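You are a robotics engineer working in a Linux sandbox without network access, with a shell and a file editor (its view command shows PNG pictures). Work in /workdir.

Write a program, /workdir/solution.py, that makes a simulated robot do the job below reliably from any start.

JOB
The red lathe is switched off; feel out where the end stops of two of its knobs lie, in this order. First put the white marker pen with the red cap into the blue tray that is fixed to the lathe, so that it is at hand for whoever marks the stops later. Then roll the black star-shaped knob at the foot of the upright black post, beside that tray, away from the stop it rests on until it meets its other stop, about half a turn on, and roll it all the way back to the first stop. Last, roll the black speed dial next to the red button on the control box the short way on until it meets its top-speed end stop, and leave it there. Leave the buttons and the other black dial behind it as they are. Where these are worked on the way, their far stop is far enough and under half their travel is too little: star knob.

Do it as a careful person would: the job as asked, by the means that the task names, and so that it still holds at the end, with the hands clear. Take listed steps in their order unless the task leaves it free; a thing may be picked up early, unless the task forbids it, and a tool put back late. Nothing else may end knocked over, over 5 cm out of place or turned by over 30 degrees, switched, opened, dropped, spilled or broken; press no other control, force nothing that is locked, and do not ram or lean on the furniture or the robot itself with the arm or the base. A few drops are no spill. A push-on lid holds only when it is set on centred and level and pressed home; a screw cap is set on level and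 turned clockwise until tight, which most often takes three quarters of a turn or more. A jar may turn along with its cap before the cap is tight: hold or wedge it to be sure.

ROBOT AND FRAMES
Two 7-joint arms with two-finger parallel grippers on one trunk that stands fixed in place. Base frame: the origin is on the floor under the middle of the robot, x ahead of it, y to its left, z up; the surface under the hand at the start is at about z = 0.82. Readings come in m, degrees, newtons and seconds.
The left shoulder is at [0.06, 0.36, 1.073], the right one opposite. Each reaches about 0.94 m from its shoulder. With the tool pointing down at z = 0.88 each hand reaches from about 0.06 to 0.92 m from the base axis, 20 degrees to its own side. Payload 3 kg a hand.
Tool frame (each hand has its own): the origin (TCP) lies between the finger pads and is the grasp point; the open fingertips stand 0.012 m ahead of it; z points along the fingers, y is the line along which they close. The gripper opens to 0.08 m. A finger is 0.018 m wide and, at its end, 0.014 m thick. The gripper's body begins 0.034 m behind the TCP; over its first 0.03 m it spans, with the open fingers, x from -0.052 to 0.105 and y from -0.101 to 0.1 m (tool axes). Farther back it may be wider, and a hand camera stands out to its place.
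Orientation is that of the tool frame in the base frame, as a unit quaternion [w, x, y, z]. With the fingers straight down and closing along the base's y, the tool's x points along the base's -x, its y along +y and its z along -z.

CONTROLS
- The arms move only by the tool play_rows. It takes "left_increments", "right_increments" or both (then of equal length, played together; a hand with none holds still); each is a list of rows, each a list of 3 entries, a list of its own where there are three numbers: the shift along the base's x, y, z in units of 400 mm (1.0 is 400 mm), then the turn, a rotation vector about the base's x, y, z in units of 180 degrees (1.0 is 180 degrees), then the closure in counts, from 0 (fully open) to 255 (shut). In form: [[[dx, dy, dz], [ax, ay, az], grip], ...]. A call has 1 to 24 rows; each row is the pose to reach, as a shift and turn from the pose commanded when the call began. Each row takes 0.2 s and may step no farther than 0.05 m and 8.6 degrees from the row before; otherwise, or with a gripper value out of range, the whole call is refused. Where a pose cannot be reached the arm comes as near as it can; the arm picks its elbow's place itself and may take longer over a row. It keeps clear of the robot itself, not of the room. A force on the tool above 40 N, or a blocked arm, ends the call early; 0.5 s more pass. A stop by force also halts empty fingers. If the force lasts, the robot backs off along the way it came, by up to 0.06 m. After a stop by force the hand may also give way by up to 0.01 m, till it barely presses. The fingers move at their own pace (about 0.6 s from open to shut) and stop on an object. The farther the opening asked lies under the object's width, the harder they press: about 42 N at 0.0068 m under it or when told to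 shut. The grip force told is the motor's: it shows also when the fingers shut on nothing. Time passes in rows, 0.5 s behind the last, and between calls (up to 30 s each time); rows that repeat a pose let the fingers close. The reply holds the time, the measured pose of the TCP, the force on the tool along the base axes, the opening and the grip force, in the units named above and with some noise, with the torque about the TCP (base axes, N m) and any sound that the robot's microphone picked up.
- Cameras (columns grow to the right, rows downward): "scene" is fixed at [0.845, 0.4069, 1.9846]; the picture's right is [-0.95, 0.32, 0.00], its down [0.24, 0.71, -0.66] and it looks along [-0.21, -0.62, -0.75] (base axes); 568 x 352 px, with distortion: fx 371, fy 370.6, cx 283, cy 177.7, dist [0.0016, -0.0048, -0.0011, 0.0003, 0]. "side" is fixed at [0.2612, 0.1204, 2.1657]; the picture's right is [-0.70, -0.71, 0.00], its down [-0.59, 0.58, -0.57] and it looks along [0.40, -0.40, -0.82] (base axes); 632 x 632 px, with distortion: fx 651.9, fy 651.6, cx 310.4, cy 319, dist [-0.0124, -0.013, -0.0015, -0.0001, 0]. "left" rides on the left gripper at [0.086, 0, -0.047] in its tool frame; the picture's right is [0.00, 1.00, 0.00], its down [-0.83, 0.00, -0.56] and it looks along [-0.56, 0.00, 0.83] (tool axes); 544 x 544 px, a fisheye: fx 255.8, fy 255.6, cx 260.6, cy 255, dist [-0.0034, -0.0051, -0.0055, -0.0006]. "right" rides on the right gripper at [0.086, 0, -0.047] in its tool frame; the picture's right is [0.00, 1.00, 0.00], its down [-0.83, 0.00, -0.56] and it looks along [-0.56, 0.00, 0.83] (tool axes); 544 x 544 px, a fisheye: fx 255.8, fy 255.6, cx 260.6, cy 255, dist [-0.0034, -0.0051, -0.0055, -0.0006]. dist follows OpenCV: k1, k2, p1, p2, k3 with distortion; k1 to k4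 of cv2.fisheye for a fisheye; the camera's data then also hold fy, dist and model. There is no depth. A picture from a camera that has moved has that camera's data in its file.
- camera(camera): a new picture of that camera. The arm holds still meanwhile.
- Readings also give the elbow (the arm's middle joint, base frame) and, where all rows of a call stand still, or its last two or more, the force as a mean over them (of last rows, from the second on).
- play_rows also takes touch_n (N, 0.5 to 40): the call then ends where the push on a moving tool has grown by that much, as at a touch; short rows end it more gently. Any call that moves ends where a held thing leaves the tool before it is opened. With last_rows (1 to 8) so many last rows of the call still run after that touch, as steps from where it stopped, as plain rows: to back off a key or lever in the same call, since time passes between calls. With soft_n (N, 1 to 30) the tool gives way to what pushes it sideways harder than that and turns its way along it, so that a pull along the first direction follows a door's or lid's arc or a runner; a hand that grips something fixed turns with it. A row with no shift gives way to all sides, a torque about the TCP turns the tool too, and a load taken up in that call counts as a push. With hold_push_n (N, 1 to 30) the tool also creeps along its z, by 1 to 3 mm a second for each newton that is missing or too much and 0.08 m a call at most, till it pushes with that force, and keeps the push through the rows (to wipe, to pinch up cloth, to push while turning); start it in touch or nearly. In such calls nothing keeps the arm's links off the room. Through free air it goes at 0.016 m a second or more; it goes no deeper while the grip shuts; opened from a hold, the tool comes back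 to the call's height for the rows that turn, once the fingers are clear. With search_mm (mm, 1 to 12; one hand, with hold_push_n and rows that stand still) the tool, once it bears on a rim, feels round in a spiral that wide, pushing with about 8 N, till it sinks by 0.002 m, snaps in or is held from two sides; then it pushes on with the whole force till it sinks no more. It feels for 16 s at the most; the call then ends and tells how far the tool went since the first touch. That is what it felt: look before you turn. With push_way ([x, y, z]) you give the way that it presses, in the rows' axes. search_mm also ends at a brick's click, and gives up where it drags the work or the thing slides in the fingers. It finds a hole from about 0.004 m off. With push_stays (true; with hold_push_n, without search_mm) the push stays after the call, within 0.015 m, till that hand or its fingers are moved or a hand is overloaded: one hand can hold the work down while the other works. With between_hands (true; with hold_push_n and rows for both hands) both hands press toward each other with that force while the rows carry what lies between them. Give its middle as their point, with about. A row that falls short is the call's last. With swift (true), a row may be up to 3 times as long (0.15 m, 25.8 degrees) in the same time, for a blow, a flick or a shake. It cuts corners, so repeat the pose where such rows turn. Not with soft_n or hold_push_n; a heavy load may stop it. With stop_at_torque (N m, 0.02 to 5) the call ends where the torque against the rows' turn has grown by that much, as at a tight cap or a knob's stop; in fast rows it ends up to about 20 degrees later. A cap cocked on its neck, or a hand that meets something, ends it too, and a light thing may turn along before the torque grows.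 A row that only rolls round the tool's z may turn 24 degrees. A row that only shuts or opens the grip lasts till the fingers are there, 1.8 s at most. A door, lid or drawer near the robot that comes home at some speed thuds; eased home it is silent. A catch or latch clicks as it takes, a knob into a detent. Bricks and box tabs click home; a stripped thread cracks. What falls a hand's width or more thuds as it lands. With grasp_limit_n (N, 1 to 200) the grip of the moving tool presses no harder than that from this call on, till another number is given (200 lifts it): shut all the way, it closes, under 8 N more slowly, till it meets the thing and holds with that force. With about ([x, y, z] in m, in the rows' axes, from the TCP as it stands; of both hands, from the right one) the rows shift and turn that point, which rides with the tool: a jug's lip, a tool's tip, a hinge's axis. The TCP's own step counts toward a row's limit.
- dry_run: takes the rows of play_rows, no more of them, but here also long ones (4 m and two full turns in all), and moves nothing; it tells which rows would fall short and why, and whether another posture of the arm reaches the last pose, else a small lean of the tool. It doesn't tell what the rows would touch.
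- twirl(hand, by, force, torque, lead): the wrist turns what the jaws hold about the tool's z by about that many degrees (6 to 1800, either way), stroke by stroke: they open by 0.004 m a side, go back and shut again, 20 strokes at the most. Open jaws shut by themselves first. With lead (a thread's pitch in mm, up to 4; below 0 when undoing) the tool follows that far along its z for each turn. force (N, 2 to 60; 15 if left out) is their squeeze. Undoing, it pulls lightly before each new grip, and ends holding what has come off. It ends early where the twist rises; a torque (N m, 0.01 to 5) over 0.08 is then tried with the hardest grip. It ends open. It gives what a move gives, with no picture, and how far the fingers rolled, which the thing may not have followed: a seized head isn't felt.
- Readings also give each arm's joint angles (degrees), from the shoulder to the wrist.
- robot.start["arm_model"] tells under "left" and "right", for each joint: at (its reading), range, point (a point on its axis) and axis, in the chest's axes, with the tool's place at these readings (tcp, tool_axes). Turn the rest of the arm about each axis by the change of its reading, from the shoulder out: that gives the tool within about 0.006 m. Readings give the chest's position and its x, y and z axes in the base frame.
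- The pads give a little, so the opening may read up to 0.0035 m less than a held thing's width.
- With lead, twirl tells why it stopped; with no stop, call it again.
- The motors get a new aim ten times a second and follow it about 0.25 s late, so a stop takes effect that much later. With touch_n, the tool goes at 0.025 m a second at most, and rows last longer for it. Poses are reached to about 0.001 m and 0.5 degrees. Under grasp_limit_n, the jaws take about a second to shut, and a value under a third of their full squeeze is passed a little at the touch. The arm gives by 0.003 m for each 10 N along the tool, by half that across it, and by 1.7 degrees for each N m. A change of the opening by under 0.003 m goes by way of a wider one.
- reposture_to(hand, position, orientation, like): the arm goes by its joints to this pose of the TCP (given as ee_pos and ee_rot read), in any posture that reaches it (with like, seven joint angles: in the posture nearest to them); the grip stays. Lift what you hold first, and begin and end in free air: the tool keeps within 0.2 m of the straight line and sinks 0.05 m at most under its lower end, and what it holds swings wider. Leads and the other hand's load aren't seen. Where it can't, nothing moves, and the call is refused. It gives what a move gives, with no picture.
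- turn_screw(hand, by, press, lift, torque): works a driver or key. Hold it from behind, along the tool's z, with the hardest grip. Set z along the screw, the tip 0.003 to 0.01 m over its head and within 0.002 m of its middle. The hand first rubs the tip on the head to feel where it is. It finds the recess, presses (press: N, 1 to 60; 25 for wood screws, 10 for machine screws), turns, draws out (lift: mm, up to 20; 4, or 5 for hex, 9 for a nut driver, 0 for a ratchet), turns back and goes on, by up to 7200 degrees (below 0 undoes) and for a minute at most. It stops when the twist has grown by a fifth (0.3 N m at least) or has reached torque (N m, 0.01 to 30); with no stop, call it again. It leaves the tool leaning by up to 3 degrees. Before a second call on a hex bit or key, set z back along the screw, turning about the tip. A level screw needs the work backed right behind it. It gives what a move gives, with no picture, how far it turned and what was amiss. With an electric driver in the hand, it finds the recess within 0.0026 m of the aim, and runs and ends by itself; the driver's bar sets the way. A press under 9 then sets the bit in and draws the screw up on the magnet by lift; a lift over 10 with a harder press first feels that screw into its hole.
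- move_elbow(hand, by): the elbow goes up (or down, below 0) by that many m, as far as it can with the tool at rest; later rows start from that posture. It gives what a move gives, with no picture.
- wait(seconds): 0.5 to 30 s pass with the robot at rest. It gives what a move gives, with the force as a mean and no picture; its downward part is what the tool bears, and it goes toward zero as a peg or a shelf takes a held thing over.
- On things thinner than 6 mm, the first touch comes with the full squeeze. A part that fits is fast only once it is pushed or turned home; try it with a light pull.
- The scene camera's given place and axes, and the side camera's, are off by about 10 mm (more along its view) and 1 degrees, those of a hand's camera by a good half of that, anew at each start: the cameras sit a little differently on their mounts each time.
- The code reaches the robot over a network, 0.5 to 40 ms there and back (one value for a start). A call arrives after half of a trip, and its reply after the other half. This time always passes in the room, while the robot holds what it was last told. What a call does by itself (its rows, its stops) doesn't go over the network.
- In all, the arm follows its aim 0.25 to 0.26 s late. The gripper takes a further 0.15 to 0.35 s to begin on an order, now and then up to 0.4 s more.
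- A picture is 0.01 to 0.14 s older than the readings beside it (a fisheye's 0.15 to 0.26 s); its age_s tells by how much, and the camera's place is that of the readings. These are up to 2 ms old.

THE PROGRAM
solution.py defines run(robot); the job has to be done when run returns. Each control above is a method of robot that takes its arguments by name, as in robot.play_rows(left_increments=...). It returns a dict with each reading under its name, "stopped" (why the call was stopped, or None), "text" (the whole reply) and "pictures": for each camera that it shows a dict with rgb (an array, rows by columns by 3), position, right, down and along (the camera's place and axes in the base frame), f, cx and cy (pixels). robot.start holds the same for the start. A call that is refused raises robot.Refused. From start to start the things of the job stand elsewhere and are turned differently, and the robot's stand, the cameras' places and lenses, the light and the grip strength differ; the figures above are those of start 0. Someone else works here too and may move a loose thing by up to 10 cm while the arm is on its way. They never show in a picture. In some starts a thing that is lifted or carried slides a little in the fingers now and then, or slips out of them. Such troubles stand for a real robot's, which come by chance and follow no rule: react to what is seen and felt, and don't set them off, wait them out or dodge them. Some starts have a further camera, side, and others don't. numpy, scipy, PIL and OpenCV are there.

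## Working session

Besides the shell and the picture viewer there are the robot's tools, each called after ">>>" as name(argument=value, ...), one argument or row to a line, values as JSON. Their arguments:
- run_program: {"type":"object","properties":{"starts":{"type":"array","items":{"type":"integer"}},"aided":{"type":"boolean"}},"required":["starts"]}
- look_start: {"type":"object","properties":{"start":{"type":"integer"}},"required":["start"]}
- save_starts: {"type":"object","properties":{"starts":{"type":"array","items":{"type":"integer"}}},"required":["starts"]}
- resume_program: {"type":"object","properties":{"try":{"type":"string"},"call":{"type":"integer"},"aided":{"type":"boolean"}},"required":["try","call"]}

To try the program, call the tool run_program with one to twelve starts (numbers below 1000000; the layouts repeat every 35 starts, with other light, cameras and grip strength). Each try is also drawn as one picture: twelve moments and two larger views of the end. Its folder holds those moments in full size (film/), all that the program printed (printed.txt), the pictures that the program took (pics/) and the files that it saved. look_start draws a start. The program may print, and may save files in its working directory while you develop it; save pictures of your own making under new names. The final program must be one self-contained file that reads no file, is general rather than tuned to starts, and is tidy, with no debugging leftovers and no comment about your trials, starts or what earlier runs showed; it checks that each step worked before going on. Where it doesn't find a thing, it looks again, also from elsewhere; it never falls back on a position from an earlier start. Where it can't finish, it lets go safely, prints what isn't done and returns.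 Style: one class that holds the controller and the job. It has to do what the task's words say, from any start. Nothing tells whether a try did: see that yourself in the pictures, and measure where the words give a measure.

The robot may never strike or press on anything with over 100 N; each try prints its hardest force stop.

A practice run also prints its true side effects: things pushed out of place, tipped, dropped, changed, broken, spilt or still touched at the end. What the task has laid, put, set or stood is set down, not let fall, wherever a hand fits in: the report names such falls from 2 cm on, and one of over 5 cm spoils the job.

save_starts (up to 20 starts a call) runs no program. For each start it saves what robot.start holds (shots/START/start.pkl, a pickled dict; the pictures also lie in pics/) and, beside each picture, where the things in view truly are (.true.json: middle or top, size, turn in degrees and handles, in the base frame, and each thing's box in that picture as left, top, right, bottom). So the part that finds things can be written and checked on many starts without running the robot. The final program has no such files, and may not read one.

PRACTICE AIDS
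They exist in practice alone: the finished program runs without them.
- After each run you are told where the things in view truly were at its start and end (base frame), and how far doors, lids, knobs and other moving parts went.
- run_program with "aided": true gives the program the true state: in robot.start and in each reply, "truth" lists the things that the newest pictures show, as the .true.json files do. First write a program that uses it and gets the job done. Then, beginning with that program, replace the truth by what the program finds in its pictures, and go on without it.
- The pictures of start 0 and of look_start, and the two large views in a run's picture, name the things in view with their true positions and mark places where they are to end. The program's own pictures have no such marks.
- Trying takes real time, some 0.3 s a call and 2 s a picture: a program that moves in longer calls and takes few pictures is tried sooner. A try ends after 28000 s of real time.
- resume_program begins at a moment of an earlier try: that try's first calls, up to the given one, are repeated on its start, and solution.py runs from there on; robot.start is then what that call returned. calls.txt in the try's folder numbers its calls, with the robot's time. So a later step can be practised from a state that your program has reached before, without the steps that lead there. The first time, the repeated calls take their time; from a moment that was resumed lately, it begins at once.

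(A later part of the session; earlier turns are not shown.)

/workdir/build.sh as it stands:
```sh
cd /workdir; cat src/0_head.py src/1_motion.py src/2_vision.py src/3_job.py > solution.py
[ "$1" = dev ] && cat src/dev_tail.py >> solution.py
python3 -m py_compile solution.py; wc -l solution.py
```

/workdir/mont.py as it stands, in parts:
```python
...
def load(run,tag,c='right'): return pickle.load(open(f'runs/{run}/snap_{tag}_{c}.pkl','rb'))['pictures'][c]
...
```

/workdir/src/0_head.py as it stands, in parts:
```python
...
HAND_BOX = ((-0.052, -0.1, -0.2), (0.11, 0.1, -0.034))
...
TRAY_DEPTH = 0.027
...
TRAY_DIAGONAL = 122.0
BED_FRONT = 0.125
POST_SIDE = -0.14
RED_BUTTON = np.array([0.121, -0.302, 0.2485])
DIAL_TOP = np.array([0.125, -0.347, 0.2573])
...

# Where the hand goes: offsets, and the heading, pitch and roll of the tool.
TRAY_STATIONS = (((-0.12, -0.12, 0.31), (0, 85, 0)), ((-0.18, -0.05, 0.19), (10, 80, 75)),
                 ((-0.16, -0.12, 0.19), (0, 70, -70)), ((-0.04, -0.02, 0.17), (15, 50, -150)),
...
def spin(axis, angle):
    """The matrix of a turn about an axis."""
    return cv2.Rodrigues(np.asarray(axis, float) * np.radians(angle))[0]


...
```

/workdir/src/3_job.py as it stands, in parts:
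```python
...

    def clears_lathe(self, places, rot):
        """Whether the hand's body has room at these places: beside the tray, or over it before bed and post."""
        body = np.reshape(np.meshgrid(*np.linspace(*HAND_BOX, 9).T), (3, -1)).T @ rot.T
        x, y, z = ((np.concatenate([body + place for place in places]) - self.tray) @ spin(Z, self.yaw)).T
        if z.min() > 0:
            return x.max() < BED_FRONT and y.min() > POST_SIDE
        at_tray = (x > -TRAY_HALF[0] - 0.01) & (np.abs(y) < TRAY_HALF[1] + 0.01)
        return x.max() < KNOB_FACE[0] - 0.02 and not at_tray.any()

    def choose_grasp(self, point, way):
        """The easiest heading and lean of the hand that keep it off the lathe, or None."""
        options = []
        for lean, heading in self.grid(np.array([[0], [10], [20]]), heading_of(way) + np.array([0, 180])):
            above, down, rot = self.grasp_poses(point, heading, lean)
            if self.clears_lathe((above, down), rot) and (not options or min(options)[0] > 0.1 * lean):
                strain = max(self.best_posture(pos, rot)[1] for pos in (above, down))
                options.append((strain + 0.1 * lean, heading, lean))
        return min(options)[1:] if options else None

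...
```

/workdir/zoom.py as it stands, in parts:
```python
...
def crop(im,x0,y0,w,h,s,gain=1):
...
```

>>> run_program(
  starts=[32,5,9,13],
  aided=true,
)

```text
start 32: the program ran to its end; ended at 126 s after 78 calls; force stops 0; side effects: none; picture: runs/026_start32/film.png
truly, at the start (base frame, m): marker pen middle [0.392, -0.332, 0.829], turned 149.0 degrees; blue dust tray top [0.798, -0.05, 0.968], turned -90.0 degrees; star knob middle [0.846, -0.222, 0.998], turned to 180.0 degrees (shut 0.0, open 180.0); speed dial middle [0.923, -0.397, 1.216], turned to 235.0 degrees (shut 0.0, open 270.0)
truly, at the end (base frame, m): marker pen middle [0.802, -0.053, 0.979], turned 122.0 degrees; blue dust tray top [0.798, -0.05, 0.968], turned -90.0 degrees; star knob middle [0.846, -0.222, 0.998], turned to 180.0 degrees (shut 0.0, open 180.0); speed dial middle [0.923, -0.397, 1.216], turned to 235.0 degrees (shut 0.0, open 270.0); blue resin handle middle [0.95, -0.067, 1.105], turned 90.0 degrees; first chuck jaw middle [0.914, -0.153, 1.101], slid to 0.008 (shut 0.0, open 0.014); accessory post middle [0.884, -0.2, 1.047], slid to -0.0 (shut 0.0, open 0.035); second chuck jaw middle [0.954, -0.153, 1.069], slid to 0.008 (shut 0.0, open 0.014); chuck screw middle [0.916, -0.187, 1.132], turned to 853.3 degrees (shut 0.0, open 1440.0); thin drill bit middle [0.943, -0.082, 0.948], turned -97.0 degrees; fourth chuck jaw middle [0.946, -0.153, 1.141], slid to 0.008 (shut 0.0, open 0.014); taped drill bit middle [0.956, -0.073, 0.95], turned -96.0 degrees; tool rest banjo middle [0.943, -0.167, 0.973], slid to -0.0 (shut -0.05, open 0.012); looped blue shaving middle [0.974, 0.0, 0.947], turned -90.0 degrees; third chuck jaw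 middle [0.986, -0.153, 1.109], slid to 0.008 (shut 0.0, open 0.014); corkscrew blue shaving middle [0.975, -0.103, 0.949], turned -90.0 degrees
truly, parts that move: star knob turns from 0 (shut) to 180 (open) degrees: 180 at the start, 180 to 180 on the way, 180 at the end; speed dial turns from 0 (shut) to 270 (open) degrees: 235 at the start, 235 to 235 on the way, 235 at the end; chuck screw turns from 0 (shut) to 1440 (open) degrees: 853.3 at the start, 853.3 to 853.3 on the way, 853.3 at the end; green start button slides from 0 (shut) to 4 (open) mm: -0 at the start, -0 to -0 on the way, -0 at the end; first chuck jaw slides from 0 (shut) to 14 (open) mm: 8 at the start, 8 to 8 on the way, 8 at the end; fourth chuck jaw slides from 0 (shut) to 14 (open) mm: 8 at the start, 8 to 8 on the way, 8 at the end; red stop button slides from 0 (shut) to 4 (open) mm: -0 at the start, -0 to -0 on the way, -0 at the end; accessory post slides from 0 (shut) to 35 (open) mm: -0 at the start, -0 to -0 on the way, -0 at the end
The pen lies in the tray.
The job is done.

start 5: the program ran to its end; ended at 186 s after 125 calls; force stops 0; side effects: none; picture: runs/026_start5/film.png
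truly, at the start (base frame, m): marker pen middle [0.317, -0.042, 0.829], turned -170.0 degrees; blue dust tray top [0.798, -0.05, 0.968], turned -90.0 degrees; star knob middle [0.846, -0.222, 0.998], turned to 180.0 degrees (shut 0.0, open 180.0); speed dial middle [0.923, -0.397, 1.216], turned to 235.0 degrees (shut 0.0, open 270.0)
truly, at the end (base frame, m): marker pen middle [0.814, -0.082, 0.993], turned -61.0 degrees; blue dust tray top [0.798, -0.05, 0.968], turned -90.0 degrees; star knob middle [0.846, -0.222, 0.998], turned to 180.0 degrees (shut 0.0, open 180.0); speed dial middle [0.923, -0.397, 1.216], turned to 235.0 degrees (shut 0.0, open 270.0); blue resin handle middle [0.95, -0.067, 1.105], turned 90.0 degrees; first chuck jaw middle [0.914, -0.154, 1.101], slid to 0.008 (shut 0.0, open 0.014); chuck screw middle [0.916, -0.187, 1.132], turned to 853.3 degrees (shut 0.0, open 1440.0); fourth chuck jaw middle [0.946, -0.154, 1.141], slid to 0.008 (shut 0.0, open 0.014); accessory post middle [0.884, -0.2, 1.047], slid to -0.0 (shut 0.0, open 0.035); second chuck jaw middle [0.954, -0.154, 1.069], slid to 0.008 (shut 0.0, open 0.014); third chuck jaw middle [0.986, -0.154, 1.109], slid to 0.008 (shut 0.0, open 0.014); big gold drill bit middle [0.95, 0.135, 1.105], turned 90.0 degrees; four-jaw chuck middle [0.95, -0.235, 1.105], turned to -0.0 degrees (shut 0.0, open 360.0); thin drill bit middle [0.943, -0.083, 0.948], turned -97.0 degrees; taped drill bit middle [0.956, -0.074, 0.95], turned -96.0 degrees; tool rest banjo middle [0.943, -0.167, 0.973], slid to -0.0 (shut -0.05, open 0.012)
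truly, parts that move: star knob turns from 0 (shut) to 180 (open) degrees: 180 at the start, 180 to 180 on the way, 180 at the end; speed dial turns from 0 (shut) to 270 (open) degrees: 235 at the start, 235 to 235 on the way, 235 at the end; chuck screw turns from 0 (shut) to 1440 (open) degrees: 853.3 at the start, 853.3 to 853.3 on the way, 853.3 at the end; green start button slides from 0 (shut) to 4 (open) mm: -0 at the start, -0 to -0 on the way, -0 at the end; first chuck jaw slides from 0 (shut) to 14 (open) mm: 8 at the start, 8 to 8 on the way, 8 at the end; fourth chuck jaw slides from 0 (shut) to 14 (open) mm: 8 at the start, 8 to 8 on the way, 8 at the end; red stop button slides from 0 (shut) to 4 (open) mm: -0 at the start, -0 to -0 on the way, -0 at the end; accessory post slides from 0 (shut) to 35 (open) mm: -0 at the start, -0 to -0 on the way, -0 at the end
Not done: the pen into the tray, the star knob there and back, the speed dial to its stop (the pen couldn't be picked up and kept hold of).

start 9: the program ran to its end; ended at 159 s after 113 calls; force stops 0; side effects: none; picture: runs/026_start9/film.png
truly, at the start (base frame, m): marker pen middle [0.338, -0.335, 0.829], turned -135.0 degrees; blue dust tray top [0.798, -0.05, 0.968], turned -90.0 degrees; star knob middle [0.846, -0.222, 0.998], turned to 180.0 degrees (shut 0.0, open 180.0); speed dial middle [0.923, -0.397, 1.216], turned to 235.0 degrees (shut 0.0, open 270.0)
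truly, at the end (base frame, m): marker pen middle [0.771, 0.029, 0.828], turned -76.0 degrees; blue dust tray top [0.798, -0.05, 0.968], turned -90.0 degrees; star knob middle [0.846, -0.222, 0.998], turned to 180.0 degrees (shut 0.0, open 180.0); speed dial middle [0.923, -0.397, 1.216], turned to 235.0 degrees (shut 0.0, open 270.0); hand brush middle [0.546, -0.195, 0.838], turned -90.0 degrees
truly, parts that move: star knob turns from 0 (shut) to 180 (open) degrees: 180 at the start, 180 to 180 on the way, 180 at the end; speed dial turns from 0 (shut) to 270 (open) degrees: 235 at the start, 235 to 235 on the way, 235 at the end; chuck screw turns from 0 (shut) to 1440 (open) degrees: 853.3 at the start, 853.3 to 853.3 on the way, 853.3 at the end; green start button slides from 0 (shut) to 4 (open) mm: -0 at the start, -0 to -0 on the way, -0 at the end; first chuck jaw slides from 0 (shut) to 14 (open) mm: 8 at the start, 8 to 8 on the way, 8 at the end; fourth chuck jaw slides from 0 (shut) to 14 (open) mm: 8 at the start, 8 to 8 on the way, 8 at the end; red stop button slides from 0 (shut) to 4 (open) mm: -0 at the start, -0 to -0 on the way, -0 at the end; accessory post slides from 0 (shut) to 35 (open) mm: -0 at the start, -0 to -0 on the way, -0 at the end
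Not done: the pen into the tray, the star knob there and back, the speed dial to its stop (the pen couldn't be picked up and kept hold of).

start 13: the program ran to its end; ended at 128 s after 84 calls; force stops 0; side effects: none; picture: runs/026_start13/film.png
truly, at the start (base frame, m): marker pen middle [0.339, -0.209, 0.829], turned 117.0 degrees; blue dust tray top [0.798, -0.15, 0.968], turned -90.0 degrees; star knob middle [0.846, -0.322, 0.998], turned to 180.0 degrees (shut 0.0, open 180.0); speed dial middle [0.923, -0.497, 1.216], turned to 235.0 degrees (shut 0.0, open 270.0)
truly, at the end (base frame, m): marker pen middle [0.733, -0.096, 0.829], turned -102.0 degrees; blue dust tray top [0.798, -0.15, 0.968], turned -90.0 degrees; star knob middle [0.846, -0.322, 0.998], turned to 180.0 degrees (shut 0.0, open 180.0); speed dial middle [0.923, -0.497, 1.216], turned to 235.0 degrees (shut 0.0, open 270.0); first chuck jaw middle [0.914, -0.254, 1.101], slid to 0.008 (shut 0.0, open 0.014); blue resin handle middle [0.95, -0.167, 1.105], turned 90.0 degrees; chuck screw middle [0.916, -0.287, 1.132], turned to 853.3 degrees (shut 0.0, open 1440.0); fourth chuck jaw middle [0.946, -0.254, 1.141], slid to 0.008 (shut 0.0, open 0.014); accessory post middle [0.884, -0.3, 1.047], slid to -0.0 (shut 0.0, open 0.035); second chuck jaw middle [0.954, -0.254, 1.069], slid to 0.008 (shut 0.0, open 0.014); third chuck jaw middle [0.986, -0.254, 1.109], slid to 0.008 (shut 0.0, open 0.014); four-jaw chuck middle [0.95, -0.335, 1.105], turned to -0.0 degrees (shut 0.0, open 360.0); thin drill bit middle [0.943, -0.183, 0.948], turned -97.0 degrees; tool rest banjo middle [0.943, -0.267, 0.973], slid to 0.0 (shut -0.05, open 0.012); taped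 drill bit middle [0.956, -0.174, 0.95], turned -96.0 degrees; big gold drill bit middle [0.95, 0.035, 1.105], turned 90.0 degrees
truly, parts that move: star knob turns from 0 (shut) to 180 (open) degrees: 180 at the start, 180 to 180 on the way, 180 at the end; speed dial turns from 0 (shut) to 270 (open) degrees: 235 at the start, 235 to 235 on the way, 235 at the end; first chuck jaw slides from 0 (shut) to 14 (open) mm: 8 at the start, 8 to 8 on the way, 8 at the end; green start button slides from 0 (shut) to 4 (open) mm: -0 at the start, -0 to -0 on the way, -0 at the end; fourth chuck jaw slides from 0 (shut) to 14 (open) mm: 8 at the start, 8 to 8 on the way, 8 at the end; accessory post slides from 0 (shut) to 35 (open) mm: -0 at the start, -0 to -0 on the way, -0 at the end; red stop button slides from 0 (shut) to 4 (open) mm: -0 at the start, -0 to -0 on the way, -0 at the end; four-jaw chuck turns from 0 (shut) to 360 (open) degrees: -0 at the start, -0 to -0 on the way, -0 at the end
Not done: the pen into the tray, the star knob there and back, the speed dial to its stop (the pen couldn't be picked up and kept hold of).
```

```bash
cd /workdir; python3 - <<'EOF'
p='src/3_job.py'; s=open(p).read()
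a=s.index('    def clears_lathe'); b=s.index('    def choose_grasp')
s=s[:a]+'''    def clears_lathe(self, places, rot):
        """Whether the hand's body has room at these places."""
        body = np.reshape(np.meshgrid(*np.linspace(*HAND_BOX, 9).T), (3, -1)).T @ rot.T
        x, y, z = ((np.concatenate([body + place for place in places]) - self.tray) @ spin(Z, self.yaw)).T
        return not any(np.any((x > front) & (y > first) & (y < last) & (z < top))
                       for front, first, last, top in KEEP_OUT.values())

'''+s[b:]
open(p,'w').write(s)
p='src/0_head.py'; s=open(p).read()
s=s.replace("BED_FRONT = 0.125\nPOST_SIDE = -0.14\n","")
s=s.replace('''
# Where the hand goes''','''# Room that the hand keeps out of: from x on, from y to y, and up to z.
KEEP_OUT = {"workpiece": (0.135, -1, 1, 1), "chuck": (0.06, -1, -0.085, 1), "post": (0.02, -1, -0.13, 1),
            "bed": (0.02, -1, 1, 0), "tray": (-0.066, -0.085, 0.085, TRAY_DEPTH)}

# Where the hand goes''')
open(p,'w').write(s)
EOF
sh build.sh; awk 'length>120{print FILENAME": "FNR": "length}' solution.py; python3 -m pyflakes solution.py 2>&1 | head; for c in $(grep -oE "^[A-Z_]+ =" solution.py | tr -d ' ='); do n=$(grep -c "\b$c\b" solution.py); [ $n -lt 2 ] && echo unused $c; done
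```

```text
946 solution.py
solution.py: 477: 121
python3.13: No module named pyflakes
```

>>> run_program(
  starts=[1001,1002,1003,1004,1005,1006,1007,1008,1009,1010],
)

```text
start 1001: the program ran to its end; ended at 258 s after 157 calls; force stops 0; side effects: none; picture: runs/027_start1001/film.png
truly, at the start (base frame, m): marker pen middle [0.422, -0.175, 0.829], turned 167.0 degrees; blue dust tray top [0.798, -0.05, 0.968], turned -90.0 degrees; star knob middle [0.846, -0.222, 0.998], turned to 180.0 degrees (shut 0.0, open 180.0); speed dial middle [0.923, -0.397, 1.216], turned to 235.0 degrees (shut 0.0, open 270.0)
truly, at the end (base frame, m): marker pen middle [0.787, -0.057, 0.979], turned 120.0 degrees; blue dust tray top [0.798, -0.05, 0.968], turned -90.0 degrees; star knob middle [0.846, -0.222, 0.998], turned to 180.0 degrees (shut 0.0, open 180.0); speed dial middle [0.923, -0.397, 1.216], turned to 270.0 degrees (shut 0.0, open 270.0); green start button middle [0.919, -0.316, 1.213], slid to -0.0 (shut 0.0, open 0.004); red stop button middle [0.919, -0.352, 1.213], slid to -0.0 (shut 0.0, open 0.004); chuck screw middle [0.916, -0.187, 1.132], turned to 853.3 degrees (shut 0.0, open 1440.0); accessory post middle [0.884, -0.2, 1.047], slid to -0.0 (shut 0.0, open 0.035); first chuck jaw middle [0.914, -0.153, 1.101], slid to 0.008 (shut 0.0, open 0.014); fourth chuck jaw middle [0.946, -0.153, 1.141], slid to 0.008 (shut 0.0, open 0.014); four-jaw chuck middle [0.95, -0.235, 1.105], turned to -0.0 degrees (shut 0.0, open 360.0); direction switch middle [0.976, -0.401, 1.215], turned to 0.0 degrees (shut 0.0, open 60.0); second chuck jaw middle [0.954, -0.153, 1.069], slid to 0.008 (shut 0.0, open 0.014); blue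 resin handle middle [0.95, -0.067, 1.105], turned 90.0 degrees; third chuck jaw middle [0.986, -0.153, 1.109], slid to 0.008 (shut 0.0, open 0.014)
truly, parts that move: star knob turns from 0 (shut) to 180 (open) degrees: 180 at the start, 0 to 180 on the way, 180 at the end; speed dial turns from 0 (shut) to 270 (open) degrees: 235 at the start, 235 to 270 on the way, 270 at the end; chuck screw turns from 0 (shut) to 1440 (open) degrees: 853.3 at the start, 853.3 to 853.3 on the way, 853.3 at the end; green start button slides from 0 (shut) to 4 (open) mm: -0 at the start, -0 to -0 on the way, -0 at the end; first chuck jaw slides from 0 (shut) to 14 (open) mm: 8 at the start, 8 to 8 on the way, 8 at the end; fourth chuck jaw slides from 0 (shut) to 14 (open) mm: 8 at the start, 8 to 8 on the way, 8 at the end; accessory post slides from 0 (shut) to 35 (open) mm: -0 at the start, -0 to -0 on the way, -0 at the end; red stop button slides from 0 (shut) to 4 (open) mm: -0 at the start, -0 to -0 on the way, -0 at the end
The pen lies in the tray.
The star knob's stops lie 180 degrees apart; it is back on the first.
The speed dial met its top-speed stop after -27 degrees.
The job is done.

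start 1002: the program ran to its end; ended at 257 s after 163 calls; force stops 0; side effects: none; picture: runs/027_start1002/film.png
truly, at the start (base frame, m): marker pen middle [0.42, -0.346, 0.829], turned -78.0 degrees; blue dust tray top [0.798, -0.05, 0.968], turned -90.0 degrees; star knob middle [0.846, -0.222, 0.998], turned to 180.0 degrees (shut 0.0, open 180.0); speed dial middle [0.923, -0.397, 1.216], turned to 235.0 degrees (shut 0.0, open 270.0)
truly, at the end (base frame, m): marker pen middle [0.797, -0.05, 0.979], turned -58.0 degrees; blue dust tray top [0.798, -0.05, 0.968], turned -90.0 degrees; star knob middle [0.846, -0.222, 0.998], turned to 180.0 degrees (shut 0.0, open 180.0); speed dial middle [0.923, -0.397, 1.216], turned to 270.0 degrees (shut 0.0, open 270.0); green start button middle [0.919, -0.316, 1.213], slid to -0.0 (shut 0.0, open 0.004); red stop button middle [0.919, -0.352, 1.213], slid to -0.0 (shut 0.0, open 0.004); chuck screw middle [0.916, -0.187, 1.132], turned to 853.3 degrees (shut 0.0, open 1440.0); accessory post middle [0.884, -0.2, 1.047], slid to -0.0 (shut 0.0, open 0.035); first chuck jaw middle [0.914, -0.153, 1.101], slid to 0.008 (shut 0.0, open 0.014); fourth chuck jaw middle [0.946, -0.153, 1.141], slid to 0.008 (shut 0.0, open 0.014); four-jaw chuck middle [0.95, -0.235, 1.105], turned to -0.0 degrees (shut 0.0, open 360.0); direction switch middle [0.976, -0.401, 1.215], turned to 0.0 degrees (shut 0.0, open 60.0); second chuck jaw middle [0.954, -0.153, 1.069], slid to 0.008 (shut 0.0, open 0.014); blue resin handle middle [0.95, -0.067, 1.105], turned 90.0 degrees; third chuck jaw middle [0.986, -0.153, 1.109], slid to 0.008 (shut 0.0, open 0.014)
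truly, parts that move: star knob turns from 0 (shut) to 180 (open) degrees: 180 at the start, 0 to 180 on the way, 180 at the end; speed dial turns from 0 (shut) to 270 (open) degrees: 235 at the start, 235 to 270 on the way, 270 at the end; chuck screw turns from 0 (shut) to 1440 (open) degrees: 853.3 at the start, 853.3 to 853.3 on the way, 853.3 at the end; green start button slides from 0 (shut) to 4 (open) mm: -0 at the start, -0 to -0 on the way, -0 at the end; first chuck jaw slides from 0 (shut) to 14 (open) mm: 8 at the start, 8 to 8 on the way, 8 at the end; fourth chuck jaw slides from 0 (shut) to 14 (open) mm: 8 at the start, 8 to 8 on the way, 8 at the end; accessory post slides from 0 (shut) to 35 (open) mm: -0 at the start, -0 to -0 on the way, -0 at the end; red stop button slides from 0 (shut) to 4 (open) mm: -0 at the start, -0 to -0 on the way, -0 at the end
The pen lies in the tray.
The star knob's stops lie 180 degrees apart; it is back on the first.
The speed dial met its top-speed stop after 39 degrees.
The job is done.

start 1003: the program ran to its end; ended at 271 s after 172 calls; force stops 0; side effects: none; picture: runs/027_start1003/film.png
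truly, at the start (base frame, m): marker pen middle [0.396, -0.182, 0.829], turned -150.0 degrees; blue dust tray top [0.798, -0.05, 0.968], turned -90.0 degrees; star knob middle [0.846, -0.222, 0.998], turned to 180.0 degrees (shut 0.0, open 180.0); speed dial middle [0.923, -0.397, 1.216], turned to 235.0 degrees (shut 0.0, open 270.0)
truly, at the end (base frame, m): marker pen middle [0.808, -0.042, 0.977], turned 122.0 degrees; blue dust tray top [0.798, -0.05, 0.968], turned -90.0 degrees; star knob middle [0.846, -0.222, 0.998], turned to 180.0 degrees (shut 0.0, open 180.0); speed dial middle [0.923, -0.397, 1.216], turned to 270.0 degrees (shut 0.0, open 270.0); green start button middle [0.919, -0.316, 1.213], slid to -0.0 (shut 0.0, open 0.004); red stop button middle [0.919, -0.352, 1.213], slid to -0.0 (shut 0.0, open 0.004); chuck screw middle [0.916, -0.187, 1.132], turned to 853.3 degrees (shut 0.0, open 1440.0); accessory post middle [0.884, -0.2, 1.047], slid to -0.0 (shut 0.0, open 0.035); first chuck jaw middle [0.914, -0.153, 1.101], slid to 0.008 (shut 0.0, open 0.014); fourth chuck jaw middle [0.946, -0.153, 1.141], slid to 0.008 (shut 0.0, open 0.014); four-jaw chuck middle [0.95, -0.235, 1.105], turned to -0.0 degrees (shut 0.0, open 360.0); direction switch middle [0.976, -0.401, 1.215], turned to 0.0 degrees (shut 0.0, open 60.0); second chuck jaw middle [0.954, -0.153, 1.069], slid to 0.008 (shut 0.0, open 0.014); blue resin handle middle [0.95, -0.067, 1.105], turned 90.0 degrees; third chuck jaw middle [0.986, -0.153, 1.109], slid to 0.008 (shut 0.0, open 0.014)
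truly, parts that move: star knob turns from 0 (shut) to 180 (open) degrees: 180 at the start, -0 to 180 on the way, 180 at the end; speed dial turns from 0 (shut) to 270 (open) degrees: 235 at the start, 235 to 270 on the way, 270 at the end; chuck screw turns from 0 (shut) to 1440 (open) degrees: 853.3 at the start, 853.3 to 853.3 on the way, 853.3 at the end; first chuck jaw slides from 0 (shut) to 14 (open) mm: 8 at the start, 8 to 8 on the way, 8 at the end; green start button slides from 0 (shut) to 4 (open) mm: -0 at the start, -0 to -0 on the way, -0 at the end; fourth chuck jaw slides from 0 (shut) to 14 (open) mm: 8 at the start, 8 to 8 on the way, 8 at the end; accessory post slides from 0 (shut) to 35 (open) mm: -0 at the start, -0 to -0 on the way, -0 at the end; red stop button slides from 0 (shut) to 4 (open) mm: -0 at the start, -0 to -0 on the way, -0 at the end
The pen lies in the tray.
The star knob's stops lie 179 degrees apart; it is back on the first.
The speed dial met its top-speed stop after 36 degrees.
The job is done.

start 1004: the program ran to its end; ended at 260 s after 158 calls; force stops 0; side effects: none; picture: runs/027_start1004/film.png
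truly, at the start (base frame, m): marker pen middle [0.341, -0.247, 0.829], turned 67.0 degrees; blue dust tray top [0.798, -0.05, 0.968], turned -90.0 degrees; star knob middle [0.846, -0.222, 0.998], turned to 180.0 degrees (shut 0.0, open 180.0); speed dial middle [0.923, -0.397, 1.216], turned to 235.0 degrees (shut 0.0, open 270.0)
truly, at the end (base frame, m): marker pen middle [0.798, -0.05, 0.979], turned -58.0 degrees; blue dust tray top [0.798, -0.05, 0.968], turned -90.0 degrees; star knob middle [0.846, -0.222, 0.998], turned to 180.0 degrees (shut 0.0, open 180.0); speed dial middle [0.923, -0.397, 1.216], turned to 270.0 degrees (shut 0.0, open 270.0); green start button middle [0.919, -0.316, 1.213], slid to -0.0 (shut 0.0, open 0.004); red stop button middle [0.919, -0.352, 1.213], slid to -0.0 (shut 0.0, open 0.004); chuck screw middle [0.916, -0.187, 1.132], turned to 853.3 degrees (shut 0.0, open 1440.0); accessory post middle [0.884, -0.2, 1.047], slid to -0.0 (shut 0.0, open 0.035); first chuck jaw middle [0.914, -0.153, 1.101], slid to 0.008 (shut 0.0, open 0.014); fourth chuck jaw middle [0.946, -0.153, 1.141], slid to 0.008 (shut 0.0, open 0.014); four-jaw chuck middle [0.95, -0.235, 1.105], turned to -0.0 degrees (shut 0.0, open 360.0); direction switch middle [0.976, -0.401, 1.215], turned to 0.0 degrees (shut 0.0, open 60.0); second chuck jaw middle [0.954, -0.153, 1.069], slid to 0.008 (shut 0.0, open 0.014); blue resin handle middle [0.95, -0.067, 1.105], turned 90.0 degrees; third chuck jaw middle [0.986, -0.153, 1.109], slid to 0.008 (shut 0.0, open 0.014)
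truly, parts that move: star knob turns from 0 (shut) to 180 (open) degrees: 180 at the start, -0 to 180 on the way, 180 at the end; speed dial turns from 0 (shut) to 270 (open) degrees: 235 at the start, 235 to 270 on the way, 270 at the end; green start button slides from 0 (shut) to 4 (open) mm: -0 at the start, -0 to -0 on the way, -0 at the end; first chuck jaw slides from 0 (shut) to 14 (open) mm: 8 at the start, 8 to 8 on the way, 8 at the end; fourth chuck jaw slides from 0 (shut) to 14 (open) mm: 8 at the start, 8 to 8 on the way, 8 at the end; red stop button slides from 0 (shut) to 4 (open) mm: -0 at the start, -0 to -0 on the way, -0 at the end; accessory post slides from 0 (shut) to 35 (open) mm: -0 at the start, -0 to -0 on the way, -0 at the end; four-jaw chuck turns from 0 (shut) to 360 (open) degrees: -0 at the start, -0 to -0 on the way, -0 at the end
The pen lies in the tray.
The star knob's stops lie 180 degrees apart; it is back on the first.
The speed dial met its top-speed stop after 36 degrees.
The job is done.

start 1005: the program ran to its end; ended at 261 s after 161 calls; force stops 0; side effects: none; picture: runs/027_start1005/film.png
truly, at the start (base frame, m): marker pen middle [0.386, -0.13, 0.829], turned 21.0 degrees; blue dust tray top [0.798, -0.05, 0.968], turned -90.0 degrees; star knob middle [0.846, -0.222, 0.998], turned to 180.0 degrees (shut 0.0, open 180.0); speed dial middle [0.923, -0.397, 1.216], turned to 235.0 degrees (shut 0.0, open 270.0)
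truly, at the end (base frame, m): marker pen middle [0.795, -0.051, 0.979], turned -58.0 degrees; blue dust tray top [0.798, -0.05, 0.968], turned -90.0 degrees; star knob middle [0.846, -0.222, 0.998], turned to 180.0 degrees (shut 0.0, open 180.0); speed dial middle [0.923, -0.397, 1.216], turned to 270.0 degrees (shut 0.0, open 270.0); green start button middle [0.919, -0.316, 1.213], slid to -0.0 (shut 0.0, open 0.004); red stop button middle [0.919, -0.352, 1.213], slid to -0.0 (shut 0.0, open 0.004); chuck screw middle [0.916, -0.187, 1.132], turned to 853.3 degrees (shut 0.0, open 1440.0); accessory post middle [0.884, -0.2, 1.047], slid to -0.0 (shut 0.0, open 0.035); first chuck jaw middle [0.914, -0.153, 1.101], slid to 0.008 (shut 0.0, open 0.014); fourth chuck jaw middle [0.946, -0.153, 1.141], slid to 0.008 (shut 0.0, open 0.014); four-jaw chuck middle [0.95, -0.235, 1.105], turned to -0.0 degrees (shut 0.0, open 360.0); direction switch middle [0.976, -0.401, 1.215], turned to 0.0 degrees (shut 0.0, open 60.0); second chuck jaw middle [0.954, -0.153, 1.069], slid to 0.008 (shut 0.0, open 0.014); blue resin handle middle [0.95, -0.067, 1.105], turned 90.0 degrees; third chuck jaw middle [0.986, -0.153, 1.109], slid to 0.008 (shut 0.0, open 0.014)
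truly, parts that move: star knob turns from 0 (shut) to 180 (open) degrees: 180 at the start, 0 to 180 on the way, 180 at the end; speed dial turns from 0 (shut) to 270 (open) degrees: 235 at the start, 235 to 270 on the way, 270 at the end; chuck screw turns from 0 (shut) to 1440 (open) degrees: 853.3 at the start, 853.3 to 853.3 on the way, 853.3 at the end; green start button slides from 0 (shut) to 4 (open) mm: -0 at the start, -0 to -0 on the way, -0 at the end; first chuck jaw slides from 0 (shut) to 14 (open) mm: 8 at the start, 8 to 8 on the way, 8 at the end; fourth chuck jaw slides from 0 (shut) to 14 (open) mm: 8 at the start, 8 to 8 on the way, 8 at the end; accessory post slides from 0 (shut) to 35 (open) mm: -0 at the start, -0 to -0 on the way, -0 at the end; red stop button slides from 0 (shut) to 4 (open) mm: -0 at the start, -0 to -0 on the way, -0 at the end
The pen lies in the tray.
The star knob's stops lie 180 degrees apart; it is back on the first.
The speed dial met its top-speed stop after 37 degrees.
The job is done.

start 1006: the program ran to its end; ended at 261 s after 159 calls; force stops 1, the hardest at 40 N; side effects: none; picture: runs/027_start1006/film.png
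truly, at the start (base frame, m): marker pen middle [0.353, -0.323, 0.829], turned -41.0 degrees; blue dust tray top [0.798, -0.1, 0.968], turned -90.0 degrees; star knob middle [0.846, -0.272, 0.998], turned to 180.0 degrees (shut 0.0, open 180.0); speed dial middle [0.923, -0.447, 1.216], turned to 235.0 degrees (shut 0.0, open 270.0)
truly, at the end (base frame, m): marker pen middle [0.788, -0.106, 0.977], turned -59.0 degrees; blue dust tray top [0.798, -0.1, 0.968], turned -90.0 degrees; star knob middle [0.846, -0.272, 0.998], turned to 180.0 degrees (shut 0.0, open 180.0); speed dial middle [0.923, -0.447, 1.216], turned to 270.0 degrees (shut 0.0, open 270.0); green start button middle [0.919, -0.366, 1.213], slid to -0.0 (shut 0.0, open 0.004); red stop button middle [0.919, -0.402, 1.213], slid to -0.0 (shut 0.0, open 0.004); chuck screw middle [0.916, -0.237, 1.132], turned to 853.3 degrees (shut 0.0, open 1440.0); accessory post middle [0.884, -0.25, 1.047], slid to -0.0 (shut 0.0, open 0.035); first chuck jaw middle [0.914, -0.204, 1.101], slid to 0.008 (shut 0.0, open 0.014); fourth chuck jaw middle [0.946, -0.204, 1.141], slid to 0.008 (shut 0.0, open 0.014); four-jaw chuck middle [0.95, -0.285, 1.105], turned to -0.0 degrees (shut 0.0, open 360.0); direction switch middle [0.976, -0.451, 1.215], turned to 0.0 degrees (shut 0.0, open 60.0); second chuck jaw middle [0.954, -0.204, 1.069], slid to 0.008 (shut 0.0, open 0.014); blue resin handle middle [0.95, -0.117, 1.105], turned 90.0 degrees; third chuck jaw middle [0.986, -0.204, 1.109], slid to 0.008 (shut 0.0, open 0.014)
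truly, parts that move: star knob turns from 0 (shut) to 180 (open) degrees: 180 at the start, 0 to 180 on the way, 180 at the end; speed dial turns from 0 (shut) to 270 (open) degrees: 235 at the start, 235 to 270 on the way, 270 at the end; green start button slides from 0 (shut) to 4 (open) mm: -0 at the start, -0 to -0 on the way, -0 at the end; red stop button slides from 0 (shut) to 4 (open) mm: -0 at the start, -0 to -0 on the way, -0 at the end; first chuck jaw slides from 0 (shut) to 14 (open) mm: 8 at the start, 8 to 8 on the way, 8 at the end; fourth chuck jaw slides from 0 (shut) to 14 (open) mm: 8 at the start, 8 to 8 on the way, 8 at the end; accessory post slides from 0 (shut) to 35 (open) mm: -0 at the start, -0 to -0 on the way, -0 at the end; four-jaw chuck turns from 0 (shut) to 360 (open) degrees: -0 at the start, -0 to -0 on the way, -0 at the end
The pen lies in the tray.
The star knob's stops lie 180 degrees apart; it is back on the first.
The speed dial met its top-speed stop after 36 degrees.
The job is done.

start 1007: the program ran to its end; ended at 252 s after 158 calls; force stops 0; side effects: none; picture: runs/027_start1007/film.png
truly, at the start (base frame, m): marker pen middle [0.38, -0.31, 0.829], turned -163.0 degrees; blue dust tray top [0.798, -0.05, 0.968], turned -90.0 degrees; star knob middle [0.846, -0.222, 0.998], turned to 180.0 degrees (shut 0.0, open 180.0); speed dial middle [0.923, -0.397, 1.216], turned to 235.0 degrees (shut 0.0, open 270.0)
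truly, at the end (base frame, m): marker pen middle [0.798, -0.049, 0.979], turned 122.0 degrees; blue dust tray top [0.798, -0.05, 0.968], turned -90.0 degrees; star knob middle [0.846, -0.222, 0.998], turned to 180.0 degrees (shut 0.0, open 180.0); speed dial middle [0.923, -0.397, 1.216], turned to 269.9 degrees (shut 0.0, open 270.0); green start button middle [0.919, -0.316, 1.213], slid to -0.0 (shut 0.0, open 0.004); red stop button middle [0.919, -0.352, 1.213], slid to -0.0 (shut 0.0, open 0.004); chuck screw middle [0.916, -0.187, 1.132], turned to 853.3 degrees (shut 0.0, open 1440.0); accessory post middle [0.884, -0.2, 1.047], slid to -0.0 (shut 0.0, open 0.035); first chuck jaw middle [0.914, -0.153, 1.101], slid to 0.008 (shut 0.0, open 0.014); fourth chuck jaw middle [0.946, -0.153, 1.141], slid to 0.008 (shut 0.0, open 0.014); four-jaw chuck middle [0.95, -0.235, 1.105], turned to -0.0 degrees (shut 0.0, open 360.0); direction switch middle [0.976, -0.401, 1.215], turned to 0.0 degrees (shut 0.0, open 60.0); second chuck jaw middle [0.954, -0.153, 1.069], slid to 0.008 (shut 0.0, open 0.014); blue resin handle middle [0.95, -0.067, 1.105], turned 90.0 degrees; third chuck jaw middle [0.986, -0.153, 1.109], slid to 0.008 (shut 0.0, open 0.014)
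truly, parts that move: star knob turns from 0 (shut) to 180 (open) degrees: 180 at the start, 0 to 180 on the way, 180 at the end; speed dial turns from 0 (shut) to 270 (open) degrees: 235 at the start, 235 to 270 on the way, 269.9 at the end; chuck screw turns from 0 (shut) to 1440 (open) degrees: 853.3 at the start, 853.3 to 853.3 on the way, 853.3 at the end; green start button slides from 0 (shut) to 4 (open) mm: -0 at the start, -0 to -0 on the way, -0 at the end; first chuck jaw slides from 0 (shut) to 14 (open) mm: 8 at the start, 8 to 8 on the way, 8 at the end; fourth chuck jaw slides from 0 (shut) to 14 (open) mm: 8 at the start, 8 to 8 on the way, 8 at the end; red stop button slides from 0 (shut) to 4 (open) mm: -0 at the start, -0 to -0 on the way, -0 at the end; accessory post slides from 0 (shut) to 35 (open) mm: -0 at the start, -0 to -0 on the way, -0 at the end
The pen lies in the tray.
The star knob's stops lie 180 degrees apart; it is back on the first.
The speed dial met its top-speed stop after 38 degrees.
The job is done.

start 1008: the program ran to its end; ended at 266 s after 164 calls; force stops 1, the hardest at 40 N; side effects: none; picture: runs/027_start1008/film.png
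truly, at the start (base frame, m): marker pen middle [0.363, -0.015, 0.829], turned 59.0 degrees; blue dust tray top [0.798, -0.1, 0.968], turned -90.0 degrees; star knob middle [0.846, -0.272, 0.998], turned to 180.0 degrees (shut 0.0, open 180.0); speed dial middle [0.923, -0.447, 1.216], turned to 235.0 degrees (shut 0.0, open 270.0)
truly, at the end (base frame, m): marker pen middle [0.788, -0.106, 0.977], turned -58.0 degrees; blue dust tray top [0.798, -0.1, 0.968], turned -90.0 degrees; star knob middle [0.846, -0.272, 0.998], turned to 180.0 degrees (shut 0.0, open 180.0); speed dial middle [0.923, -0.447, 1.216], turned to 269.9 degrees (shut 0.0, open 270.0); green start button middle [0.919, -0.366, 1.213], slid to -0.0 (shut 0.0, open 0.004); red stop button middle [0.919, -0.402, 1.213], slid to -0.0 (shut 0.0, open 0.004); chuck screw middle [0.916, -0.237, 1.132], turned to 853.3 degrees (shut 0.0, open 1440.0); accessory post middle [0.884, -0.25, 1.047], slid to -0.0 (shut 0.0, open 0.035); first chuck jaw middle [0.914, -0.203, 1.101], slid to 0.008 (shut 0.0, open 0.014); fourth chuck jaw middle [0.946, -0.203, 1.141], slid to 0.008 (shut 0.0, open 0.014); four-jaw chuck middle [0.95, -0.285, 1.105], turned to -0.0 degrees (shut 0.0, open 360.0); direction switch middle [0.976, -0.451, 1.215], turned to 0.0 degrees (shut 0.0, open 60.0); second chuck jaw middle [0.954, -0.203, 1.069], slid to 0.008 (shut 0.0, open 0.014); blue resin handle middle [0.95, -0.117, 1.105], turned 90.0 degrees; third chuck jaw middle [0.986, -0.203, 1.109], slid to 0.008 (shut 0.0, open 0.014)
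truly, parts that move: star knob turns from 0 (shut) to 180 (open) degrees: 180 at the start, -0 to 180 on the way, 180 at the end; speed dial turns from 0 (shut) to 270 (open) degrees: 235 at the start, 235 to 270 on the way, 269.9 at the end; chuck screw turns from 0 (shut) to 1440 (open) degrees: 853.3 at the start, 853.3 to 853.3 on the way, 853.3 at the end; green start button slides from 0 (shut) to 4 (open) mm: -0 at the start, -0 to -0 on the way, -0 at the end; first chuck jaw slides from 0 (shut) to 14 (open) mm: 8 at the start, 8 to 8 on the way, 8 at the end; fourth chuck jaw slides from 0 (shut) to 14 (open) mm: 8 at the start, 8 to 8 on the way, 8 at the end; red stop button slides from 0 (shut) to 4 (open) mm: -0 at the start, -0 to -0 on the way, -0 at the end; accessory post slides from 0 (shut) to 35 (open) mm: -0 at the start, -0 to -0 on the way, -0 at the end
The pen lies in the tray.
The star knob's stops lie 180 degrees apart; it is back on the first.
The speed dial met its top-speed stop after 38 degrees.
The job is done.

start 1009: the program ran to its end; ended at 266 s after 166 calls; force stops 0; side effects: none; picture: runs/027_start1009/film.png
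truly, at the start (base frame, m): marker pen middle [0.392, -0.355, 0.829], turned -4.0 degrees; blue dust tray top [0.798, -0.05, 0.968], turned -90.0 degrees; star knob middle [0.846, -0.222, 0.998], turned to 180.0 degrees (shut 0.0, open 180.0); speed dial middle [0.923, -0.397, 1.216], turned to 235.0 degrees (shut 0.0, open 270.0)
truly, at the end (base frame, m): marker pen middle [0.797, -0.049, 0.979], turned -58.0 degrees; blue dust tray top [0.798, -0.05, 0.968], turned -90.0 degrees; star knob middle [0.846, -0.222, 0.998], turned to 180.0 degrees (shut 0.0, open 180.0); speed dial middle [0.923, -0.397, 1.216], turned to 270.0 degrees (shut 0.0, open 270.0); green start button middle [0.919, -0.316, 1.213], slid to -0.0 (shut 0.0, open 0.004); red stop button middle [0.919, -0.352, 1.213], slid to -0.0 (shut 0.0, open 0.004); chuck screw middle [0.916, -0.187, 1.132], turned to 853.3 degrees (shut 0.0, open 1440.0); accessory post middle [0.884, -0.2, 1.047], slid to -0.0 (shut 0.0, open 0.035); first chuck jaw middle [0.914, -0.153, 1.101], slid to 0.008 (shut 0.0, open 0.014); fourth chuck jaw middle [0.946, -0.153, 1.141], slid to 0.008 (shut 0.0, open 0.014); four-jaw chuck middle [0.95, -0.235, 1.105], turned to -0.0 degrees (shut 0.0, open 360.0); direction switch middle [0.976, -0.401, 1.215], turned to 0.0 degrees (shut 0.0, open 60.0); second chuck jaw middle [0.954, -0.153, 1.069], slid to 0.008 (shut 0.0, open 0.014); blue resin handle middle [0.95, -0.067, 1.105], turned 90.0 degrees; third chuck jaw middle [0.986, -0.153, 1.109], slid to 0.008 (shut 0.0, open 0.014)
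truly, parts that move: star knob turns from 0 (shut) to 180 (open) degrees: 180 at the start, 0 to 180 on the way, 180 at the end; speed dial turns from 0 (shut) to 270 (open) degrees: 235 at the start, 235 to 270 on the way, 270 at the end; chuck screw turns from 0 (shut) to 1440 (open) degrees: 853.3 at the start, 853.3 to 853.3 on the way, 853.3 at the end; green start button slides from 0 (shut) to 4 (open) mm: -0 at the start, -0 to -0 on the way, -0 at the end; first chuck jaw slides from 0 (shut) to 14 (open) mm: 8 at the start, 8 to 8 on the way, 8 at the end; fourth chuck jaw slides from 0 (shut) to 14 (open) mm: 8 at the start, 8 to 8 on the way, 8 at the end; accessory post slides from 0 (shut) to 35 (open) mm: -0 at the start, -0 to -0 on the way, -0 at the end; red stop button slides from 0 (shut) to 4 (open) mm: -0 at the start, -0 to -0 on the way, -0 at the end
The pen lies in the tray.
The star knob's stops lie 180 degrees apart; it is back on the first.
The speed dial met its top-speed stop after 37 degrees.
The job is done.

start 1010: the program ran to its end; ended at 271 s after 171 calls; force stops 0; side effects: none; picture: runs/027_start1010/film.png
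truly, at the start (base frame, m): marker pen middle [0.362, -0.022, 0.829], turned 86.0 degrees; blue dust tray top [0.798, -0.05, 0.968], turned -90.0 degrees; star knob middle [0.846, -0.222, 0.998], turned to 180.0 degrees (shut 0.0, open 180.0); speed dial middle [0.923, -0.397, 1.216], turned to 235.0 degrees (shut 0.0, open 270.0)
truly, at the end (base frame, m): marker pen middle [0.788, -0.054, 0.977], turned -58.0 degrees; blue dust tray top [0.798, -0.05, 0.968], turned -90.0 degrees; star knob middle [0.846, -0.222, 0.998], turned to 179.9 degrees (shut 0.0, open 180.0); speed dial middle [0.923, -0.397, 1.216], turned to 270.0 degrees (shut 0.0, open 270.0); green start button middle [0.919, -0.316, 1.213], slid to -0.0 (shut 0.0, open 0.004); red stop button middle [0.919, -0.352, 1.213], slid to -0.0 (shut 0.0, open 0.004); chuck screw middle [0.916, -0.187, 1.132], turned to 853.3 degrees (shut 0.0, open 1440.0); accessory post middle [0.884, -0.2, 1.047], slid to -0.0 (shut 0.0, open 0.035); first chuck jaw middle [0.914, -0.153, 1.101], slid to 0.008 (shut 0.0, open 0.014); fourth chuck jaw middle [0.946, -0.153, 1.141], slid to 0.008 (shut 0.0, open 0.014); four-jaw chuck middle [0.95, -0.235, 1.105], turned to -0.0 degrees (shut 0.0, open 360.0); direction switch middle [0.976, -0.401, 1.215], turned to 0.0 degrees (shut 0.0, open 60.0); second chuck jaw middle [0.954, -0.153, 1.069], slid to 0.008 (shut 0.0, open 0.014); blue resin handle middle [0.95, -0.067, 1.105], turned 90.0 degrees; third chuck jaw middle [0.986, -0.153, 1.109], slid to 0.008 (shut 0.0, open 0.014)
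truly, parts that move: star knob turns from 0 (shut) to 180 (open) degrees: 180 at the start, 0 to 180 on the way, 179.9 at the end; speed dial turns from 0 (shut) to 270 (open) degrees: 235 at the start, 235 to 270 on the way, 270 at the end; green start button slides from 0 (shut) to 4 (open) mm: -0 at the start, -0 to -0 on the way, -0 at the end; first chuck jaw slides from 0 (shut) to 14 (open) mm: 8 at the start, 8 to 8 on the way, 8 at the end; fourth chuck jaw slides from 0 (shut) to 14 (open) mm: 8 at the start, 8 to 8 on the way, 8 at the end; red stop button slides from 0 (shut) to 4 (open) mm: -0 at the start, -0 to -0 on the way, -0 at the end; accessory post slides from 0 (shut) to 35 (open) mm: -0 at the start, -0 to -0 on the way, -0 at the end; four-jaw chuck turns from 0 (shut) to 360 (open) degrees: -0 at the start, -0 to -0 on the way, -0 at the end
The pen lies in the tray.
The star knob's stops lie 181 degrees apart; it is back on the first.
The speed dial met its top-speed stop after 38 degrees.
The job is done.
```

```bash
cd /workdir; ls runs/027_start1001/pics | tail -16; python3 - <<'EOF'
import glob,json,numpy as np,cv2
from PIL import Image
fs=sorted(glob.glob('runs/027_start1001/pics/*right.png'))[-6:]
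tiles=[]
for f in fs:
    c=json.load(open(f[:-4]+'.json')); P=np.array(c['position']);R=np.array([c['right'],c['down'],c['along']])
    l=R@(np.array([0.923,-0.397,1.2253])-P); r=np.hypot(l[0],l[1]); a=np.arctan2(r,l[2])
    u,v=l[0]/r*a*c['f']+c['cx'],l[1]/r*a*c['f']+c['cy']
    im=Image.open(f).crop((int(u-60),int(v-60),int(u+60),int(v+60))).resize((400,400),Image.BICUBIC); tiles.append(np.array(im)[...,:3])
Image.fromarray(np.vstack([np.hstack(tiles[:3]),np.hstack(tiles[3:])])).save('v/dial1001.png')
EOF
```

```text
075_right.json
075_right.png
130_right.json
130_right.png
137_right.json
137_right.png
140_right.json
140_right.png
143_right.json
143_right.png
179_right.json
179_right.png
182_right.json
182_right.png
185_right.json
185_right.png
```

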